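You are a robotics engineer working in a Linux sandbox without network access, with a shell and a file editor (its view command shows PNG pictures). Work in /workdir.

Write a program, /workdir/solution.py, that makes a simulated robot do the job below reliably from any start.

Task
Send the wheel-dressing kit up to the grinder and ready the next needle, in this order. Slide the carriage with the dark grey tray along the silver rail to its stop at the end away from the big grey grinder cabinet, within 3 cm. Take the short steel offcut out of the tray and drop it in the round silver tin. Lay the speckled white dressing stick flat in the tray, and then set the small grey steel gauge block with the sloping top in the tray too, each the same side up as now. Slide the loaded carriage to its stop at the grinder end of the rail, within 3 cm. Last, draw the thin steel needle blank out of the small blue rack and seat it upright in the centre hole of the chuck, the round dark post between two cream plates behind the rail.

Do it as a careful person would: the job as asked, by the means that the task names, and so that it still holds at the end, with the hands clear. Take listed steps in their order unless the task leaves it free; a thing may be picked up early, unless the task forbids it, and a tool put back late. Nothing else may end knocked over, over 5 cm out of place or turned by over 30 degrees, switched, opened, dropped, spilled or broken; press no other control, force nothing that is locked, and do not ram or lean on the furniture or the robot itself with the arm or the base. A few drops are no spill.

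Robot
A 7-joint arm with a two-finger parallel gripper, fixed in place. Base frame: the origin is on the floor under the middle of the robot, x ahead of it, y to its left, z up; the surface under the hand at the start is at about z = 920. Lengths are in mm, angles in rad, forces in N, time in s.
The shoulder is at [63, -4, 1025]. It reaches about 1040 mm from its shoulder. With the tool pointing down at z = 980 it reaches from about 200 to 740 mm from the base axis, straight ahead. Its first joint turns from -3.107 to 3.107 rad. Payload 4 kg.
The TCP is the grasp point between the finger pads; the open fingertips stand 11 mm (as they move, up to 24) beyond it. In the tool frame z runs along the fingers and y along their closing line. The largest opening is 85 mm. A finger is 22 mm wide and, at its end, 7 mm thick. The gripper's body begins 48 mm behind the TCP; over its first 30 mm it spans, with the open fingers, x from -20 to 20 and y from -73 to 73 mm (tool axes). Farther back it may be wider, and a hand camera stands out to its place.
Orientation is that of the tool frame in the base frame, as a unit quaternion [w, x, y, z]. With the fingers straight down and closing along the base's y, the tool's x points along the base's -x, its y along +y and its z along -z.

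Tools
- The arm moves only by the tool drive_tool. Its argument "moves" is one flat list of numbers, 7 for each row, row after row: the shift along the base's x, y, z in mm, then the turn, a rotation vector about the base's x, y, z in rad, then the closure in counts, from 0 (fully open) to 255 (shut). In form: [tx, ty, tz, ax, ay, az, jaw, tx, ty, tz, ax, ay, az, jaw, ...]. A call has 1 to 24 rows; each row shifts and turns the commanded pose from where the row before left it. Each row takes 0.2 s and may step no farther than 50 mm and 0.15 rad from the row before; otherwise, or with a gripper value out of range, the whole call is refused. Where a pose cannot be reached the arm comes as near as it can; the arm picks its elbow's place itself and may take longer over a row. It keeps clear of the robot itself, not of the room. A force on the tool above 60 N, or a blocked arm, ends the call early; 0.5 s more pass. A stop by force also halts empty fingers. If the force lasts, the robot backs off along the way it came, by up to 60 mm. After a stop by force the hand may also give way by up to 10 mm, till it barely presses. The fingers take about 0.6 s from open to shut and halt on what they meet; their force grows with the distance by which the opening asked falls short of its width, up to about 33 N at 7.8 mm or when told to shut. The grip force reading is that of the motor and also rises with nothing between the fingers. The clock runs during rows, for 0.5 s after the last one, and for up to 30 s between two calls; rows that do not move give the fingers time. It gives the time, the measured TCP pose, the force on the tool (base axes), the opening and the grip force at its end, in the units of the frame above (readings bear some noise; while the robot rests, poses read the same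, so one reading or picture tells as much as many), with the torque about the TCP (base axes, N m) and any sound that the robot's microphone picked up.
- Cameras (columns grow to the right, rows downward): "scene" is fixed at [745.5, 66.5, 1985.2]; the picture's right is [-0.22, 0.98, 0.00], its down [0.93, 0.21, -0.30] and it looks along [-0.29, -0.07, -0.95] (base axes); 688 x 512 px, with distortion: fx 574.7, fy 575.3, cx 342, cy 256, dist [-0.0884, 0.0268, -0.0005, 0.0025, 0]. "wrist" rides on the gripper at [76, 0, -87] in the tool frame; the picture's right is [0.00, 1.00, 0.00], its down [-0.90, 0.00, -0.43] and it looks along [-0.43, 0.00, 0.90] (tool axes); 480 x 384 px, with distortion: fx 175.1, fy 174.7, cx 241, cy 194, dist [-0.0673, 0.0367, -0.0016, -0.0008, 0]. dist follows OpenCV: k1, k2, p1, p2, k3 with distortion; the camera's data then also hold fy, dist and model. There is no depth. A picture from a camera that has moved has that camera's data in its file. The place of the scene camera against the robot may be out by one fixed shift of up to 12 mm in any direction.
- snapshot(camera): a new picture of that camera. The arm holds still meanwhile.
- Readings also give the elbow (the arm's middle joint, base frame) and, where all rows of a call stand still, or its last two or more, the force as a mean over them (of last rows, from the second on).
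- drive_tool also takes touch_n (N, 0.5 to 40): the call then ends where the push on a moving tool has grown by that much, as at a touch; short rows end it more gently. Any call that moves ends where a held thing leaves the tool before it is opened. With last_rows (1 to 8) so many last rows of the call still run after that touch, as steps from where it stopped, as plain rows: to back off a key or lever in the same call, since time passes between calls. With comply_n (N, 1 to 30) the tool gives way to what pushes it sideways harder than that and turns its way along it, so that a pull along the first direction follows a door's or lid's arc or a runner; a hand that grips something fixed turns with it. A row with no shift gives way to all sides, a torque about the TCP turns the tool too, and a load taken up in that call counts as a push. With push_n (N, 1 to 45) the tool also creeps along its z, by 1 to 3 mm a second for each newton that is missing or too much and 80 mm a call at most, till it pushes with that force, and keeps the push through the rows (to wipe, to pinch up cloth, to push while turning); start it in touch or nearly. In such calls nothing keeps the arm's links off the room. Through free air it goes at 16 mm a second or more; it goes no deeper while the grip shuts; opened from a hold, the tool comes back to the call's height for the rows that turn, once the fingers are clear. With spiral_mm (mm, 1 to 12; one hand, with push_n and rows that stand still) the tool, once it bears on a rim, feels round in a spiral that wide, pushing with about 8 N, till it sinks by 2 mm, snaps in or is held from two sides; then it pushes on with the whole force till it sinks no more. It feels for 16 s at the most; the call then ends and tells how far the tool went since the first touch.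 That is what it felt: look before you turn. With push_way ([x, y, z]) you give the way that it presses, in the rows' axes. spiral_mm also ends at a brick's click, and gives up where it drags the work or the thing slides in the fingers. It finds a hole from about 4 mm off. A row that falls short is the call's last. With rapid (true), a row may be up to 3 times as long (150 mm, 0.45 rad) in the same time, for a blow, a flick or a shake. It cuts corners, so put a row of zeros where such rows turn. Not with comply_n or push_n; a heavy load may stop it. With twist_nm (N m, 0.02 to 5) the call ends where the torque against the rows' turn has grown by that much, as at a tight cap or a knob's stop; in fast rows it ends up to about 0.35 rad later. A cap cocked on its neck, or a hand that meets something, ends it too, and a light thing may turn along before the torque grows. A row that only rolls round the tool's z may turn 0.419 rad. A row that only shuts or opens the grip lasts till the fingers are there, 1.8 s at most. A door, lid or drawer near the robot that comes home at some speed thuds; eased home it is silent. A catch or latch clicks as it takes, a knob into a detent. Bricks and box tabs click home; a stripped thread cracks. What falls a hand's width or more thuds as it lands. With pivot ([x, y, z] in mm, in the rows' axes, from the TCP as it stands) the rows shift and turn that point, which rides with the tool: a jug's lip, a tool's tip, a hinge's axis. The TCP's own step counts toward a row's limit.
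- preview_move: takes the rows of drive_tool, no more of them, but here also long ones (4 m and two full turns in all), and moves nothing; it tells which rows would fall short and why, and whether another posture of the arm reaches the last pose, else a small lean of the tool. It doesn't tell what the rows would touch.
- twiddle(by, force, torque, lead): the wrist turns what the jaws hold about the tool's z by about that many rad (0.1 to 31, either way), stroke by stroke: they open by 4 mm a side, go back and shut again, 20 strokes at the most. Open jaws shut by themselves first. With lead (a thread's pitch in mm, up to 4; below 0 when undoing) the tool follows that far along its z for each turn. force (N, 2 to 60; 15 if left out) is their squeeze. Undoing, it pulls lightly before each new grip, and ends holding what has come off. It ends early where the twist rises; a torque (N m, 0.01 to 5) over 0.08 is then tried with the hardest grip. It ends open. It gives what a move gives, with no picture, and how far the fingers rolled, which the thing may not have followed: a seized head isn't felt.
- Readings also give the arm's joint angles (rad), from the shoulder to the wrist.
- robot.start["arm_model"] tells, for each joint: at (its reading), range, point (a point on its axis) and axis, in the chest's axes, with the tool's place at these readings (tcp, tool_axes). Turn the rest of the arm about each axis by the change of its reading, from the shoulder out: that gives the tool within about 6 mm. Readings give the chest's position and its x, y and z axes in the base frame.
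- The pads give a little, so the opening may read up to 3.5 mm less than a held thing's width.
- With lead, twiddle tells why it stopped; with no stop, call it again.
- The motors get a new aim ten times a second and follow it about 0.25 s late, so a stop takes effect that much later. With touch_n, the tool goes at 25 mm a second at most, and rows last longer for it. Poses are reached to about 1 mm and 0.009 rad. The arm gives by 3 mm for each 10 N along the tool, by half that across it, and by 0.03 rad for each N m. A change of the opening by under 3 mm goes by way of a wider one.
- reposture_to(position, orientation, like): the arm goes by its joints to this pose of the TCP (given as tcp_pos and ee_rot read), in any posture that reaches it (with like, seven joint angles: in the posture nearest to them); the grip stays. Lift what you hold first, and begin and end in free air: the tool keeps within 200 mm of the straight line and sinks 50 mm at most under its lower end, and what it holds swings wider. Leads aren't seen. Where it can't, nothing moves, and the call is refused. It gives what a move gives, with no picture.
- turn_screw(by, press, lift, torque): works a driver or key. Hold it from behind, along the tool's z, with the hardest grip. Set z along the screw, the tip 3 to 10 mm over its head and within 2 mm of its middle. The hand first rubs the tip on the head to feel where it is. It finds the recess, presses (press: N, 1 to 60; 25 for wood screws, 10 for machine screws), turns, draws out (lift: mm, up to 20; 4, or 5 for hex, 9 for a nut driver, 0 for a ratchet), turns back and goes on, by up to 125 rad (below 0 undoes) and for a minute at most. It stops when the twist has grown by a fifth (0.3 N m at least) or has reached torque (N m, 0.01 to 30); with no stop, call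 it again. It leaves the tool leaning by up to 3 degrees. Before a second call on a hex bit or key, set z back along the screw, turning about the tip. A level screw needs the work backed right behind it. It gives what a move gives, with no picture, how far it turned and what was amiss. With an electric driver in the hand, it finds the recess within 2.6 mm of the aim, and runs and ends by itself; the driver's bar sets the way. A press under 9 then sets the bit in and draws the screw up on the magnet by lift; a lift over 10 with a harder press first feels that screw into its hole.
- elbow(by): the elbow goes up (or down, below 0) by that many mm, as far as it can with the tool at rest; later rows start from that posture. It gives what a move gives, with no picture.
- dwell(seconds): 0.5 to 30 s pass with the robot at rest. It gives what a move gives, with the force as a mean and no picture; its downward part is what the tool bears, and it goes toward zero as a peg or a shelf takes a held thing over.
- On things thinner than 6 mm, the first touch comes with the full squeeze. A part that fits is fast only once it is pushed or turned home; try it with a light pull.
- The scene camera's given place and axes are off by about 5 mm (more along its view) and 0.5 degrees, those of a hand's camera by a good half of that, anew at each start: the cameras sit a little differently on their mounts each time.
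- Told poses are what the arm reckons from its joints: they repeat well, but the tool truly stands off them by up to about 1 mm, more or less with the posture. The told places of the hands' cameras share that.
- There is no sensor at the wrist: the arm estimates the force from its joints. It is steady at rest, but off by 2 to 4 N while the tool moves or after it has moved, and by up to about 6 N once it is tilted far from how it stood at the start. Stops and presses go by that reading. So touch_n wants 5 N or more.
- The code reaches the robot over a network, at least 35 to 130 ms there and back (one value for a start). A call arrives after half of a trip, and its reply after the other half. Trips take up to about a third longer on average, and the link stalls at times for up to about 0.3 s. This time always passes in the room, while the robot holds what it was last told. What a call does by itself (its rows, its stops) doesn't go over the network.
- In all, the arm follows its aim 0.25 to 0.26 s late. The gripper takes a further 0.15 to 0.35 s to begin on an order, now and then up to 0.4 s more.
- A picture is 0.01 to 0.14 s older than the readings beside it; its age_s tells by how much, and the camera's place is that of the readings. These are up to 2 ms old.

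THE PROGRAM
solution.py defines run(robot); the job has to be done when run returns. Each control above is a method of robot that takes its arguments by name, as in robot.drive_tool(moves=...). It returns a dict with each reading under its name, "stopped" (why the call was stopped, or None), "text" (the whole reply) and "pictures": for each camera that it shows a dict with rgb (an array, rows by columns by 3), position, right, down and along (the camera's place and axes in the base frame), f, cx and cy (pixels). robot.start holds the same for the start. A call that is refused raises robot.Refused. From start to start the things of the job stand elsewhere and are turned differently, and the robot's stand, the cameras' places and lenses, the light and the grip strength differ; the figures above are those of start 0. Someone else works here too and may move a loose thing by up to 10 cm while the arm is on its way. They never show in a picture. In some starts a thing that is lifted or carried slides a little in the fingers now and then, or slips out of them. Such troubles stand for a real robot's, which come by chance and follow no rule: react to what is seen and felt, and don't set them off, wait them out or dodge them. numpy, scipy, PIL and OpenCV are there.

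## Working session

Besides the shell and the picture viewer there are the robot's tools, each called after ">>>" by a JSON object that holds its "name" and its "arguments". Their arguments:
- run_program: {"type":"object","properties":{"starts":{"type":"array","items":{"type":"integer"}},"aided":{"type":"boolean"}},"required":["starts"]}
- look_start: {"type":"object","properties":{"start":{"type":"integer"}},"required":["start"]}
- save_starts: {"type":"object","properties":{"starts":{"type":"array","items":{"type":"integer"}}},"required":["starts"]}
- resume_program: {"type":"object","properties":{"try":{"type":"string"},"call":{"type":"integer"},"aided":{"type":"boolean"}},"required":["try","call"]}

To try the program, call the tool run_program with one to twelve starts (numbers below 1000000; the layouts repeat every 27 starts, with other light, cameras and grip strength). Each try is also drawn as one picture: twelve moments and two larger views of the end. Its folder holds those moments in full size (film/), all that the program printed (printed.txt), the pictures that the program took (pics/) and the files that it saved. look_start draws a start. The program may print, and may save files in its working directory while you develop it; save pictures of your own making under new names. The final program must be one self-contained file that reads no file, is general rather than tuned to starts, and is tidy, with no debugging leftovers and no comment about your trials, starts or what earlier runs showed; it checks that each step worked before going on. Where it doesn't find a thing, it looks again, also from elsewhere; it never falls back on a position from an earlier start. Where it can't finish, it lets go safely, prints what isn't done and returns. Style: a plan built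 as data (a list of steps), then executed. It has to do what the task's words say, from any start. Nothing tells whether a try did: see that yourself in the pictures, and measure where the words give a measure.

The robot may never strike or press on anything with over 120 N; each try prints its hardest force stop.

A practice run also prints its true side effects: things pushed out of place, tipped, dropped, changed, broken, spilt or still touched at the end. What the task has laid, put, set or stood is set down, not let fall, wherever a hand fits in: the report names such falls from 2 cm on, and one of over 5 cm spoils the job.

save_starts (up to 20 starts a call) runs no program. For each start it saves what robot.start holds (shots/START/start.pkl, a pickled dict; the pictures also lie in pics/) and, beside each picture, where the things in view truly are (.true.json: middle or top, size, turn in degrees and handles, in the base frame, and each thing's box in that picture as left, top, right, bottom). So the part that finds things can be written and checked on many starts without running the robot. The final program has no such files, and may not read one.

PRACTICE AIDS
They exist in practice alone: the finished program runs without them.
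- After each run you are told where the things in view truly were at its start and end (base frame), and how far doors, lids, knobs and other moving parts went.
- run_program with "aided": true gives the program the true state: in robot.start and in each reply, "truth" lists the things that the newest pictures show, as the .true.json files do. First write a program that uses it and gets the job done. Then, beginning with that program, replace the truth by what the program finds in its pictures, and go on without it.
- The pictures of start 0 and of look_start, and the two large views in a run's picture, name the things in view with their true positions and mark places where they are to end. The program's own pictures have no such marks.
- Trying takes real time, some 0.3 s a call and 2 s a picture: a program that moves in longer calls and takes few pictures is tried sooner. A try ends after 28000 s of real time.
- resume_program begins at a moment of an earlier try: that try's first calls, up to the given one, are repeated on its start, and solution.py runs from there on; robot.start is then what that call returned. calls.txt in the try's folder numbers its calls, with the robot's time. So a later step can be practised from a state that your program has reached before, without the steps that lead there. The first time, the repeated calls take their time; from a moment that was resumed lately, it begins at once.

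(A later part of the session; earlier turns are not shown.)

```bash
cd /workdir && ls && wc -l src/*.py && cat src/00_head.py src/10_geometry.py src/20_camera.py
```

```text
base_x.py
build.py
dev_drop.py
dev_log.py
dev_needle.py
dev_truth.py
dv.py
geo.py
holes.py
holes2.py
kin.py
lg.sh
lib.py
mont.py
o1.txt
o2.txt
pics
runs
shots
solution.py
src
start0
t1.py
t2.py
t3.py
tab.py
tri.py
v
zoom.py
   66 src/00_head.py
  147 src/10_geometry.py
  112 src/20_camera.py
  321 src/30_find.py
  162 src/40_arm.py
  353 src/50_job.py
  324 src/60_steps.py
 1485 total
"""Send the wheel-dressing kit up to the grinder and seat the next needle.

The job is the list PLAN at the end of this file: each step has an action and a check.
Lengths are in mm, angles in rad, forces in N.
"""
from collections import namedtuple
from functools import lru_cache
from itertools import product

import cv2
import numpy as np
from scipy import ndimage
from scipy.optimize import least_squares
from scipy.spatial.transform import Rotation

# ---------------------------------------------------------------- dimensions

BENCH = 920.0

# The machine, in the rail's frame: x across the rail from its middle, away from the
# robot; y along the rail from the chuck, away from the grinder.
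BENCH_EDGE = -318.0
RAIL_TOP = BENCH + 32
RAIL_HALF = 31.0
RAIL_ENDS = (-660.0, 310.0)
AWAY, TO_GRINDER = 1, -1
STOPS = {AWAY: 83.0, TO_GRINDER: -517.0}
TRAY_X = -9.0
TRAY_FLOOR = BENCH + 64
TRAY_RIM = BENCH + 73
TRAY_INNER = np.array([52.0, 114.0])
TRAY_OUTER = np.array([56.0, 118.0])
CHUCK_X = 95.0
CHUCK_TOP = BENCH + 119
SCREW_RING = 18.0
PLATE_Y = 55.0
PLATE_TOP = BENCH + 124

# Loose things. `face` is the mean height of the top face.
Shape = namedtuple("Shape", "name length width height face")
RACK = Shape("rack", 100, 40, 45, 45)
TIN = Shape("tin", 80, 80, 50, 50)
STICK = Shape("dressing stick", 150, 25, 25, 25)
CARDS = Shape("card pack", 85, 20, 70, 70)
BLOCK = Shape("gauge block", 60, 30, 24, 18)
OFFCUT = Shape("offcut", 40, 5, 5, 4)
NEEDLE = Shape("needle", 120, 3, 3, 2)
RACK_HOLES = (-36.0, -12.0, 12.0, 36.0)
RACK_DEPTH = 39.0

# The hand, in the tool's frame.
KNUCKLE_HOLES = np.array([[19.5, side * y, z] for side in (-1, 1)
                          for y, z in ((29.58, -57.19), (23.97, -63.78))])
MOUNT_PLAY = np.array([1.7, 1.7, 3.3, 0.005, 0.005, 0.005])
FINGER_HALF = 11.0
FINGER_THICK = 7.0
WIDE_OPEN = 85.0

TRAVEL_Z = BENCH + 185
UP = np.array([0.0, 0.0, 1.0])


class Setback(Exception):
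    """A step went wrong; it may be tried again."""


# ---------------------------------------------------------------- geometry

def unit(vector):
    return vector / np.linalg.norm(vector)


def turn(rotvec):
    return Rotation.from_rotvec(rotvec).as_matrix()


def rotvec(rot):
    return Rotation.from_matrix(rot).as_rotvec()


def heading(yaw):
    return np.array([np.cos(yaw), np.sin(yaw), 0.0])


def wrap(angle, period=2 * np.pi):
    return (angle + period / 2) % period - period / 2


def lattice(*axes):
    return np.stack(np.meshgrid(*axes, indexing="ij"), -1).reshape(-1, len(axes)).astype(float)


def spread(low, high, step):
    return np.linspace(low, high, int(np.ceil(abs(high - low) / step)) + 1)


def at_level(point, z):
    return np.array([point[0], point[1], z], float)


def extend_to(start, points, z):
    """Where the lines from `start` through the points meet the level z."""
    way = np.asarray(points, float) - start
    return start + way * (z - start[2]) / way[..., 2:]


def tool_rot(yaw, pitch=0.0, cant=0.0):
    """Fingers down, the camera towards `yaw`; `pitch` leans the hand to the camera's side."""
    return turn(UP * yaw) @ turn([cant, 0, 0]) @ turn([0, pitch, 0]) @ np.diag([1.0, -1.0, -1.0])


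class Frame:
    """A level frame: an origin, and a turn about the vertical."""

    def __init__(self, origin, yaw):
        self.origin = np.array(origin, float)
        self.yaw = float(yaw)
        self.axes = turn(UP * yaw)

    def to_base(self, local):
        return self.origin + np.asarray(local, float) @ self.axes.T

    def to_local(self, points):
        return (np.asarray(points, float) - self.origin) @ self.axes


class Thing(Frame):
    """A loose thing: the origin is the middle of its foot, x runs along its length."""

    def __init__(self, shape, origin, yaw, score=1.0):
        super().__init__(origin, yaw)
        self.shape = shape
        self.score = score

    def points(self, step=6.0, grow=0.0):
        x, y = self.shape.length / 2 + grow, self.shape.width / 2 + grow
        return self.to_base(lattice(spread(-x, x, step), spread(-y, y, step), [0, self.shape.height]))

    def agrees(self, other):
        """Whether another sighting shows the thing at the same place."""
        along, across, _ = abs(self.to_local(other.origin))
        return along < 9 and across < 6 and abs(wrap(other.yaw - self.yaw, np.pi)) < 0.12

    def columns(self):
        shape, top = self.shape, self.origin[2] + self.shape.height
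        x, y = shape.length / 2, shape.width / 2
        if shape is TIN:
            return [Column(self, (0, 0), (0, 0), top, x)]
        body = Column(self, (-x, x), (-y, y), top, 9 if shape is CARDS else 0)
        if shape is not RACK:
            return [body]
        needles = Column(self, (RACK_HOLES[0], RACK_HOLES[-1]), (0, 0), top + NEEDLE.length - RACK_DEPTH, 6)
        return [body, needles]


# An obstacle: a rectangle in a frame, grown by `margin`, solid up to `top`.
Column = namedtuple("Column", "frame xs ys top margin", defaults=[0])
# A level place to search: a rectangle in the rail's frame.
Zone = namedtuple("Zone", "xs ys floor")


def column_corners(column, low, high, grow):
    grown = np.array([-1, 1]) * (column.margin + grow)
    return column.frame.to_base(lattice(np.sort(column.xs) + grown, np.sort(column.ys) + grown,
                                        np.array([low, high]) - column.frame.origin[2]))


def clearance(points, columns, least=60.0):
    """The distance between the points and the obstacles, up to `least`; below 0 inside one."""
    for column in columns:
        near = points[points[:, 2] < column.top + max(least, 0)]
        limits = np.array([column.xs, column.ys], float)
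        out = abs(column.frame.to_local(near)[:, :2] - limits.mean(1)) - np.ptp(limits, axis=1) / 2
        beside = np.linalg.norm(np.maximum(out, 0), axis=1) + np.minimum(out.max(1), 0) - column.margin
        above = near[:, 2] - column.top
        gaps = np.where((beside > 0) & (above > 0), np.hypot(beside, above), np.maximum(beside, above))
        least = gaps.min(initial=least)
    return least


def nearby(point, columns, reach=300.0):
    return [column for column in columns if clearance(point[None], [column], reach) < reach]


def finger_reach(width):
    """How far the fingertips stand beyond the TCP at this opening."""
    return float(np.interp(width, [0, 18, 30, 42, 55, 65, 85], [23.7, 24, 23.3, 22, 20, 17.8, 11]))


def hand_boxes(width):
    """The hand as boxes (x, y and z ranges) in the tool's frame; the first ones are in its camera's view."""
    tip, pad = finger_reach(width), width / 2
    finger = [((-11, 11), (pad, pad + FINGER_THICK), (tip - 40, tip)),
              ((-9, 9), (pad, pad + 14), (tip - 40, tip - 22)),
              ((-14, 14), (pad, pad + 31), (tip - 62, tip - 42)),
              ((-20, 20), (pad / 2, pad + 14), (-75, tip - 42)),
              ((-14, 14), (pad / 2, pad / 2 + 50), (-75, tip - 62)),
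              ((-14, 14), (30, 64 + pad / 5), (-95, tip - 80))]
    mirrored = [(xs, (-ys[1], -ys[0]), zs) for xs, ys, zs in finger]
    palm = [((-17, 17), (-22, 22), (-62, -48)), ((-30, 30), (-40, 40), (-95, -60))]
    behind = [((-42, 42), (-42, 42), (-330, -95)),
              ((40, 92), (-20, 20), (-115, -78)),
              ((40, 85), (-47, 47), (-190, -140))]
    return finger + mirrored + palm, behind


@lru_cache(maxsize=None)
def hand_points(width):
    near, behind = hand_boxes(width)
    return np.vstack([lattice(*[spread(*span, step) for span in box])
                      for boxes, step in ((near, 9), (behind, 16)) for box in boxes])


# ---------------------------------------------------------------- cameras

class View:
    """One picture with its camera; `mount` corrects the told camera pose."""

    def __init__(self, pic, mount=None):
        self.rgb = np.asarray(pic["rgb"], np.float32)
        self.grey = self.rgb.mean(2)
        self.pos = np.array(pic["position"], float)
        self.axes = np.stack([pic["right"], pic["down"], pic["along"]], 1).astype(float)
        self.focal = np.array([pic["f"], pic.get("fy", pic["f"])], float)
        self.centre = np.array([pic["cx"], pic["cy"]], float)
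        self.dist = np.array(pic.get("dist", np.zeros(5)), float)
        self.open = np.ones(self.grey.shape, np.float32)
        if mount is not None:
            self.pos = self.pos + self.axes @ mount[:3]
            self.axes = self.axes @ turn(mount[3:])

    def lens(self, local):
        """Pixels of points given in the camera's axes."""
        depth = np.maximum(local[..., 2], 1e-3)
        x, y = np.clip(local[..., 0] / depth, -9, 9), np.clip(local[..., 1] / depth, -9, 9)
        k1, k2, p1, p2, k3 = self.dist
        r = np.minimum(x * x + y * y, 4.0)
        gain = 1 + r * (k1 + r * (k2 + r * k3))
        u = x * gain + 2 * p1 * x * y + p2 * (r + 2 * x * x)
        v = y * gain + p1 * (r + 2 * y * y) + 2 * p2 * x * y
        return np.stack([u, v], -1) * self.focal + self.centre

    def project(self, points):
        return self.lens((np.asarray(points, float) - self.pos) @ self.axes)

    def ray(self, pixel):
        local = np.append((np.asarray(pixel) - self.centre) / self.focal, 1.0)
        for _ in range(10):
            local[:2] += (pixel - self.lens(local)) / self.focal
        return unit(self.axes @ local)

    def at_height(self, points, z):
        """Where the lines of sight through the points meet the level z."""
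        return extend_to(self.pos, points, z)

    def sample(self, image, points):
        """The image's values at points in space."""
        return pick_pixels(image, self.project(points))

    def hide(self, points):
        """Mask out the convex body with these points."""
        hull = cv2.convexHull(np.round(self.project(points)).astype(np.int32))
        cv2.fillConvexPoly(self.open, hull, 0)
        cv2.polylines(self.open, [hull], True, 0, 3)

    def sees(self, points):
        uv = self.project(points)
        inside = ((uv > 1) & (uv < np.array(self.grey.shape[::-1]) - 2)).all(-1)
        return inside & (pick_pixels(self.open, uv) > 0.99)

    def tone(self, blur):
        """Log brightness: its differences do not depend on the exposure."""
        return np.log(cv2.GaussianBlur(self.grey, (0, 0), blur) + 8)


def pick_pixels(image, uv):
    flat = uv.reshape(-1, 2)
    values = ndimage.map_coordinates(image, [flat[:, 1], flat[:, 0]], order=1, mode="nearest")
    return values.reshape(uv.shape[:-1])


def dark_spots(grey, radius, blur):
    """How much darker each pixel is than the whole ring around it, 0 to 1."""
    ring = np.zeros((2 * radius + 1,) * 2, np.uint8)
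    cv2.circle(ring, (radius, radius), radius, 1, 1)
    smooth = cv2.GaussianBlur(grey, (0, 0), blur)
    return np.clip(1 - (smooth + 2) / (cv2.erode(smooth, ring) + 2), 0, 1)


def spot_centre(grey, uv, radius):
    """The middle of the dark spot at `uv`, to a fraction of a pixel."""
    rows, cols = np.mgrid[-radius:radius + 1, -radius:radius + 1]
    reach = np.hypot(rows, cols)
    uv = np.array(uv, float)
    for _ in range(4):
        patch = cv2.getRectSubPix(grey, reach.shape, tuple(uv))
        around = np.median(patch[abs(reach - radius) < 0.6])
        depth = max(around - patch[reach < radius / 2].min(), 1.0)
        weight = np.clip((around - patch) / depth - 0.3, 0, 0.4) * (reach < radius) + 1e-9
        uv += np.array([(weight * cols).sum(), (weight * rows).sum()]) / weight.sum()
    return uv


def calibrate_mount(view, tcp, rot):
    """The hand camera's mounting error, from the holes in the open gripper's knuckles."""
    holes = (tcp + KNUCKLE_HOLES @ rot.T - view.pos) @ view.axes
    shifts = lattice(*[np.arange(-11, 11.1, 0.5)] * 3)
    uv = view.lens(holes - shifts[:, None])
    spots = cv2.dilate(dark_spots(view.grey, 10, 1.4), np.ones((3, 3)))
    last_row = view.grey.shape[0] - 8
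    scores = pick_pixels(spots, uv) * (uv[..., 1] < last_row + 6)
    best = np.argmax(scores.sum(1) - 0.002 * (shifts ** 2).sum(1))
    good = (scores[best] > 0.25) & (uv[best, :, 1] < last_row)
    if good.sum() < 2:
        return None
    smooth = cv2.GaussianBlur(view.grey, (0, 0), 1.0)
    seen = np.array([spot_centre(smooth, p, 10) for p in uv[best][good]])

    def misfit(mount):
        pixels = view.lens((holes[good] - mount[:3]) @ turn(mount[3:]))
        return np.r_[(pixels - seen).ravel() / 0.15, mount / MOUNT_PLAY]

    return least_squares(misfit, np.r_[shifts[best], 0, 0, 0], x_scale=MOUNT_PLAY).x
```

```bash
cd /workdir && cat src/30_find.py
```

```text
# ---------------------------------------------------------------- finding things in a picture

def rail_samples(view, frame, xs, ys, image):
    """The image on a grid at the rail's height; NaN where it is not seen."""
    points = frame.to_base(lattice(xs, ys, [RAIL_TOP])).reshape(len(xs), len(ys), 3)
    return np.where(view.sees(points), view.sample(image, points), np.nan)


def find_rail(view):
    """A frame on the long bright band of the rail's width, or None."""
    tone, xs, ys = view.tone(1.0), np.arange(250.0, 1000, 3), np.arange(-900.0, 900, 15)
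    best, most = None, 20
    for yaw in np.radians(np.arange(-40, 40.1, 1.0)):
        grid = rail_samples(view, Frame(np.zeros(3), yaw), xs, ys, tone)
        inside = np.min([np.roll(grid, k, 0) for k in (-9, 0, 9)], 0)
        outside = np.max([np.roll(grid, k, 0) for k in (-13, 15)], 0)
        votes = np.nansum(np.clip(inside - outside, 0, 1.2), 1)
        if votes.max() > most:
            best, most = Frame(heading(yaw) * xs[votes.argmax()], yaw), votes.max()
    return best


def refine_rail(views, rail):
    """Fit the frame to the rail's far edge, as the hand's camera sees it."""
    xs, ys = RAIL_HALF + np.arange(-35, 35, 0.25), spread(RAIL_ENDS[0] + 40, RAIL_ENDS[1] - 40, 6)
    edge = []
    for view in views:
        grid = rail_samples(view, rail, xs, ys, cv2.GaussianBlur(view.grey, (0, 0), 0.7))
        fall = np.nan_to_num(grid[:-12] - grid[12:])
        good = (fall.max(0) > 35) & (abs(ys - rail.to_local(view.pos)[1]) < 200) & ~np.isnan(grid).any(0)
        edge += list(zip(xs[fall.argmax(0) + 6][good], ys[good]))
    if len(edge) < 30:
        return None
    x, y = np.array(edge).T
    offset, slope = least_squares(lambda line: line[0] + line[1] * y - x, [np.median(x), 0], loss="soft_l1").x
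    if np.median(abs(offset + slope * y - x)) > 2:
        return None
    return Frame(rail.to_base([offset - RAIL_HALF, 0, 0]), rail.yaw - np.arctan(slope))


def find_chuck(view, rail):
    """The rail's frame, moved along to the middle of the two cream plates, or None."""
    tone, ys = view.tone(1.0), np.arange(-700, 700, 1.0)

    def shade(offsets, percent):
        local = lattice(CHUCK_X + np.linspace(-25, 25, 7), offsets, [PLATE_TOP])
        points = rail.to_base(local + ys[:, None, None] * [0, 1, 0])
        return np.percentile(np.where(view.sees(points), view.sample(tone, points), np.nan), percent, axis=1)

    scores = []
    for middle in (-PLATE_Y, PLATE_Y):
        beside = np.fmin(shade([middle - 12], 50), shade([middle + 12], 50))
        scores.append(shade([middle - 4, middle, middle + 4], 15) - beside)
    scores = np.nan_to_num(np.min(scores, 0))
    if scores.max() < 0.6:
        return None
    return Frame(rail.to_base([0, ys[scores.argmax()], 0]), rail.yaw)


def find_tray(view, rail):
    """Where along the rail the tray's middle is, from the stretch of rail that it hides, or None."""
    ys = np.arange(RAIL_ENDS[0] + 5, RAIL_ENDS[1] - 5, 0.5)
    shade = np.percentile(rail_samples(view, rail, np.linspace(-24, 24, 13), ys, view.grey), 15, axis=0)
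    eye = rail.to_local(view.pos)
    shade[abs(ys - eye[1]) > 1.3 * (eye[2] - RAIL_TOP)] = np.nan
    if np.isfinite(shade).sum() < 200:
        return None
    dim, bright = np.nanpercentile(shade, [10, 95])
    dark = np.nan_to_num(np.clip((0.6 * dim + 0.4 * bright - shade) / 20, -1, 1))
    total = np.cumsum(dark) * 0.5
    stretch = (eye[2] - RAIL_TOP) / (eye[2] - TRAY_RIM)
    low, high = ys - TRAY_OUTER[1], ys + TRAY_OUTER[1]
    low = np.minimum(low, eye[1] + (low - eye[1]) * stretch)
    high = np.maximum(high, eye[1] + (high - eye[1]) * stretch)

    def darkness(start, end):
        return np.interp(end, ys, total) - np.interp(start, ys, total)

    ends = np.array([darkness(low, low + 12) - darkness(low - 12, low),
                     darkness(high - 12, high) - darkness(high, high + 12)])
    best = np.argmax(darkness(low, high) + ends.sum(0))
    if bright < 1.5 * dim or darkness(low, high)[best] < 50 or ends[:, best].max() < 14:
        return None
    return ys[best]


def find_bore(view, guess, reach):
    """The mouth of the chuck's centre hole, a dark spot amid three bright screws, or None."""
    radius = round(4.5 * view.focal[0] / np.linalg.norm(guess - view.pos)) + 1
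    points = guess + lattice(spread(-reach, reach, 0.7), spread(-reach, reach, 0.7), [0])
    screws = np.array([heading(angle) * SCREW_RING for angle in np.arange(36) * np.pi / 18]).reshape(3, 12, 3)
    tone = view.tone(radius / 3)
    ring = view.sample(tone, points[:, None, None] + screws)
    shine = np.clip(ring - np.median(ring, (1, 2), keepdims=True), 0, 0.3).mean(1).max(1) / 0.3
    scores = view.sample(dark_spots(view.grey, radius, 0.8), points) * shine * view.sees(points)
    if scores.max() < 0.2:
        return None
    pixel = spot_centre(cv2.GaussianBlur(view.grey, (0, 0), 0.6), view.project(points[scores.argmax()]), radius)
    return view.at_height(view.pos + view.ray(pixel), guess[2])


def outline(shape):
    """The four sides of a shape, each a list of (outward direction, points on it)."""
    if shape is TIN:
        angles = np.arange(32).reshape(4, 8) * np.pi / 16
        return [[(a, heading(a)[None] * shape.width / 2) for a in side] for side in angles]
    x, y = shape.length / 2, shape.width / 2
    along, across = spread(-0.9 * x, 0.9 * x, max(3, x / 7)), spread(-0.6 * y, 0.6 * y, y / 3)
    return [[(0, lattice([x], across, [0]))], [(np.pi, lattice([-x], across, [0]))],
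            [(np.pi / 2, lattice(along, [y], [0]))], [(-np.pi / 2, lattice(along, [-y], [0]))]]


class EdgeMap:
    """A picture's edges, laid on level grids at the heights of a shape's top and foot."""

    def __init__(self, view, image, frame, zone, shape, step):
        self.step = step
        self.border = int(np.hypot(shape.length, shape.width) / 2 / step) + 2
        self.xs, self.ys = np.arange(*zone.xs, step), np.arange(*zone.ys, step)
        xs, ys = (axis[0] + step * np.arange(-self.border, len(axis) + self.border) for axis in (self.xs, self.ys))
        eye = frame.to_local(view.pos)
        self.to_eye = np.float32(np.meshgrid(eye[0] - xs, eye[1] - ys, indexing="ij"))
        slopes = np.gradient(image)
        self.levels = []
        for z in (zone.floor + shape.face, zone.floor):
            points = frame.to_base(lattice(xs, ys, [z])).reshape(len(xs), len(ys), 3)
            uv = view.project(points)
            down, right = (pick_pixels(slope, uv) for slope in slopes)
            rise = right * np.array(np.gradient(uv[..., 0])) + down * np.array(np.gradient(uv[..., 1]))
            seen = view.sees(points)
            rise *= seen * np.hypot(down, right) / (np.hypot(*rise) + 1e-9)
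            self.levels.append((np.float32(rise), np.float32(seen)))

    def falling(self, angle):
        """How clearly the picture darkens towards `angle`, 0 to 1, and where that can be seen."""
        c, s = float(np.cos(angle)), float(np.sin(angle))
        top, foot = (-(c * x + s * y) - abs(c * y - s * x) for (x, y), _ in self.levels)
        facing = c * self.to_eye[0] + s * self.to_eye[1] > 0
        fall = np.maximum(np.maximum(top, foot * facing), 0)
        return fall / (fall + 0.06), self.levels[0][1]

    def shifted(self, grid, offset):
        i, j = self.border + np.round(offset[:2] / self.step).astype(int)
        return grid[i:i + len(self.xs), j:j + len(self.ys)]

    def match(self, shape, yaw, blind):
        """How well the outline fits at each place, 0 to 1; `blind` sides may be out of sight."""
        weakness, hidden, axes = 0, 0, turn(UP * yaw)
        for side in outline(shape):
            clear, seen, count = 0, 0, 0
            for angle, points in side:
                fall, visible = self.falling(angle + yaw)
                for offset in points @ axes.T:
                    clear = clear + self.shifted(fall, offset)
                    seen = seen + self.shifted(visible, offset)
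                    count += 1
            shown = seen > 0.3 * count
            weakness = weakness + shown * (seen + 0.5) / (clear + 0.02 * count)
            hidden = hidden + ~shown
        return (hidden <= blind) * (4 - hidden) / np.maximum(weakness, 1)


def best_fit(view, image, rail, zone, shape, step, yaws, blind):
    edges = EdgeMap(view, image, rail, zone, shape, step)
    best = None
    for yaw in [0.0] if shape is TIN else yaws:
        scores = edges.match(shape, yaw, blind)
        i, j = np.unravel_index(scores.argmax(), scores.shape)
        if best is None or scores[i, j] > best.score:
            best = Thing(shape, rail.to_base([edges.xs[i], edges.ys[j], zone.floor]), rail.yaw + yaw, scores[i, j])
    return best


def best_rod(view, image, rail, zone, shape, columns, step, yaws):
    """The best line of a rod's length that is darker or brighter than both its sides."""
    middle = rail.to_base([np.mean(zone.xs), np.mean(zone.ys), zone.floor + shape.width / 2])
    half = np.array([np.ptp(zone.xs), np.ptp(zone.ys)]) / 2
    xs, ys = (np.arange(-size, size, step) for size in half + shape.length / 2 + 15)
    points = middle + lattice(xs, ys, [0]).reshape(len(xs), len(ys), 3) @ rail.axes.T
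    within = (abs(xs) < half[0])[:, None] & (abs(ys) < half[1])
    free = np.uint8(view.sees(points) & (rail.to_local(points)[..., 0] > BENCH_EDGE + 6))
    for column in columns:
        corners = column_corners(column, middle[2], min(column.top, view.pos[2] - 30), 4)
        shadow = ((view.at_height(corners, middle[2]) - middle) @ rail.axes[:, :2] - [xs[0], ys[0]]) / step
        cv2.fillConvexPoly(free, cv2.convexHull(np.int32(shadow[:, ::-1].round())), 0)
    flat = np.float32(np.dstack([view.sample(image, points), free, within]))

    def moved(grid, along=0.0, across=0.0):
        return np.roll(grid, (round(along / step), round(across / step)), (0, 1))

    def mean_along(grid, length):
        return cv2.blur(grid, (1, round(length / step) | 1))

    best = None
    for yaw in yaws:
        axes = turn(UP * yaw)[:2, :2]
        reach = abs(axes.T) @ half + [shape.length / 2 + 15, 10]
        first = (-axes @ reach - [xs[0], ys[0]]) / step
        shade, seen, wanted = cv2.split(cv2.warpAffine(
            flat, np.c_[axes[::-1, ::-1], first[::-1]], tuple(np.int32(2 * reach[::-1] / step).tolist()),
            flags=cv2.INTER_LINEAR | cv2.WARP_INVERSE_MAP))
        shade, flank = mean_along(shade, 5), shape.width / 2 + 2.5
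        left, right = moved(shade, 0, flank), moved(shade, 0, -flank)
        lines = [moved(shade, 0, k * (shape.width / 2 - 1)) for k in (-1, 0, 1)]
        contrast = np.sqrt(sum(np.maximum((line - left) * (line - right), 0) for line in lines) / 3)
        contrast = np.maximum(contrast - 0.025, 0) / (contrast + 0.06 + abs(left - right) / 2)
        quarters = mean_along(contrast * seen, shape.length / 4)
        quarters = [moved(quarters, k * shape.length / 8) for k in (-3, -1, 1, 3)]
        beyond = cv2.dilate(mean_along(np.where(seen > 0.5, contrast, 0.25), 8), np.ones((1, round(9 / step) | 1)))
        beyond = np.maximum(*[moved(beyond, k * (shape.length / 2 + 7)) for k in (-1, 1)])
        scores = wanted * (np.minimum.reduce(quarters) / 2 + sum(quarters) / 8 - beyond)
        peak = np.unravel_index(scores.argmax(), scores.shape)
        if best is None or scores[peak] > best.score:
            place = middle + rail.axes[:, :2] @ axes @ (np.array(peak) * step - reach)
            best = Thing(shape, at_level(place, zone.floor), rail.yaw + yaw, scores[peak])
    return best


def zone_around(rail, point, reach):
    x, y, z = rail.to_local(point)
    return Zone((x - reach, x + reach), (y - reach, y + reach), z)


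def visible_part(view, rail, zone):
    """The part of the zone that the view shows from not too far aside, or None."""
    local = lattice(spread(*zone.xs, 10), spread(*zone.ys, 10), [zone.floor])
    way = rail.to_base(local) - view.pos
    local = local[view.sees(rail.to_base(local)) & (np.hypot(way[:, 0], way[:, 1]) < -1.3 * way[:, 2])]
    if len(local) == 0 or np.ptp(local[:, :2], axis=0).min() < 5:
        return None
    return Zone(*zip(local.min(0)[:2], local.max(0)[:2]), zone.floor)


def blueness(view):
    smooth = cv2.GaussianBlur(view.rgb, (0, 0), 0.8)
    return np.clip(smooth[..., 2] - 1.35 * smooth[..., 0], 0, None) / 50


def speckled(view, thing):
    face = thing.to_base(lattice(spread(-65, 65, 1), spread(-7, 7, 1), [thing.shape.face]))
    shade = view.sample(view.grey, face[view.sees(face)])
    return len(shade) > 0 and np.ptp(np.percentile(shade, [15, 85])) > 0.06 * np.median(shade)


def find_thing(view, rail, zone, shape, least=0.55, blind=0):
    """The best fitting thing of this shape in the zone, or None."""
    zone = visible_part(view, rail, zone)
    if zone is None:
        return None
    image = blueness(view) if shape is RACK else view.tone(0.8)
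    step = min(1.5, shape.width / 6)
    twist = 3.5 * step / shape.length
    rough = best_fit(view, image, rail, zone, shape, step, np.arange(0, np.pi, twist), blind)
    yaws = rough.yaw - rail.yaw + twist * np.linspace(-1, 1, 11)
    thing = best_fit(view, image, rail, zone_around(rail, rough.origin, 3), shape, 0.4, yaws, blind)
    return thing if thing.score > least and (shape is not STICK or speckled(view, thing)) else None


def find_rod(view, rail, zone, shape, columns, least=0.33):
    """The best fitting steel rod of this size that lies in the zone, outside the obstacles, or None."""
    zone = visible_part(view, rail, zone)
    if zone is None:
        return None
    image, twist = view.tone(0.6), 3.5 / shape.length
    rough = best_rod(view, image, rail, zone, shape, columns, 1.0, np.arange(0, np.pi, twist))
    yaws = rough.yaw - rail.yaw + twist * np.linspace(-1, 1, 11)
    rod = best_rod(view, image, rail, zone_around(rail, rough.origin, 4), shape, columns, 0.5, yaws)
    return rod if rod.score > least else None


def ridge(view, points, axis):
    """How much a needle through the points would differ in colour from both its sides, 0 to 1."""
    aside = np.cross(points - view.pos, axis)
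    aside *= 3.6 / np.linalg.norm(aside, axis=-1, keepdims=True)
    smooth = np.log(cv2.GaussianBlur(view.rgb, (0, 0), 0.7) + 15)
    middle, left, right = (np.stack([view.sample(smooth[..., c], points + k * aside) for c in range(3)], -1)
                           for k in (0, -1, 1))
    contrast = np.sqrt(np.maximum(((middle - left) * (middle - right)).mean(-1), 0))
    return view.sees(points) * contrast / (contrast + 0.25)


def find_upright(views, mouths):
    """The needle that stands in one of these holes: (hole, place at its mouth, way up, score)."""
    heights = np.arange(6.0, 79, 1.5)[:, None]
    leans = lattice(spread(-0.066, 0.066, 0.006), spread(-0.066, 0.066, 0.006), [0])
    best = None
    for mouth in mouths:
        starts = mouth + leans * RACK_DEPTH / 2
        points = starts[:, None] + heights * (leans + UP)[:, None]
        scores = np.mean([ridge(view, points, UP).mean(1) for view in views], 0)
        k = scores.argmax()
        if best is None or scores[k] > best[3]:
            best = mouth, starts[k], unit(leans[k] + UP), scores[k]
    return best


def find_tip(view, rail, tip):
    """A point on the line of sight to the hanging needle's end, seen dark against the rail, or None."""
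    sight = unit(tip - view.pos)
    aside = unit(np.cross(sight, UP))
    along = np.cross(aside, sight)
    ups, sides = np.arange(-25, 25, 0.1), np.arange(-12, 12, 0.2)
    points = tip + ups[:, None, None] * along + sides[:, None] * aside
    on_rail = abs(rail.to_local(view.at_height(points, RAIL_TOP))[..., 0]) < RAIL_HALF - 3
    ups, points = ups[on_rail.all(1)], points[on_rail.all(1)]
    if len(ups) < 60:
        return None
    shade = view.sample(cv2.GaussianBlur(view.grey, (0, 0), 0.6), points)
    dark = 1 - shade / np.median(shade, axis=1, keepdims=True)
    near = abs(sides - sides[dark[-30:].mean(0).argmax()]) < 2.5
    depth = dark[:, near].mean(1)
    end = np.argmin(np.cumsum(depth - depth[-30:].mean() / 2))
    if depth[-30:].mean() < 0.08 or not 15 < end < len(ups) - 30:
        return None
    end = np.argmin(np.cumsum(depth - depth[end + 15:end + 45].mean() / 2))
    profile = dark[end + 10:end + 70].mean(0)
    weight = near * np.clip(profile / profile[near].max() - 0.25, 0, 0.4)
    rounding = NEEDLE.width / 2 * abs(sight[2]) * np.pi / 4
    return tip + (ups[end] + rounding) * along + (weight @ sides) / weight.sum() * aside
```

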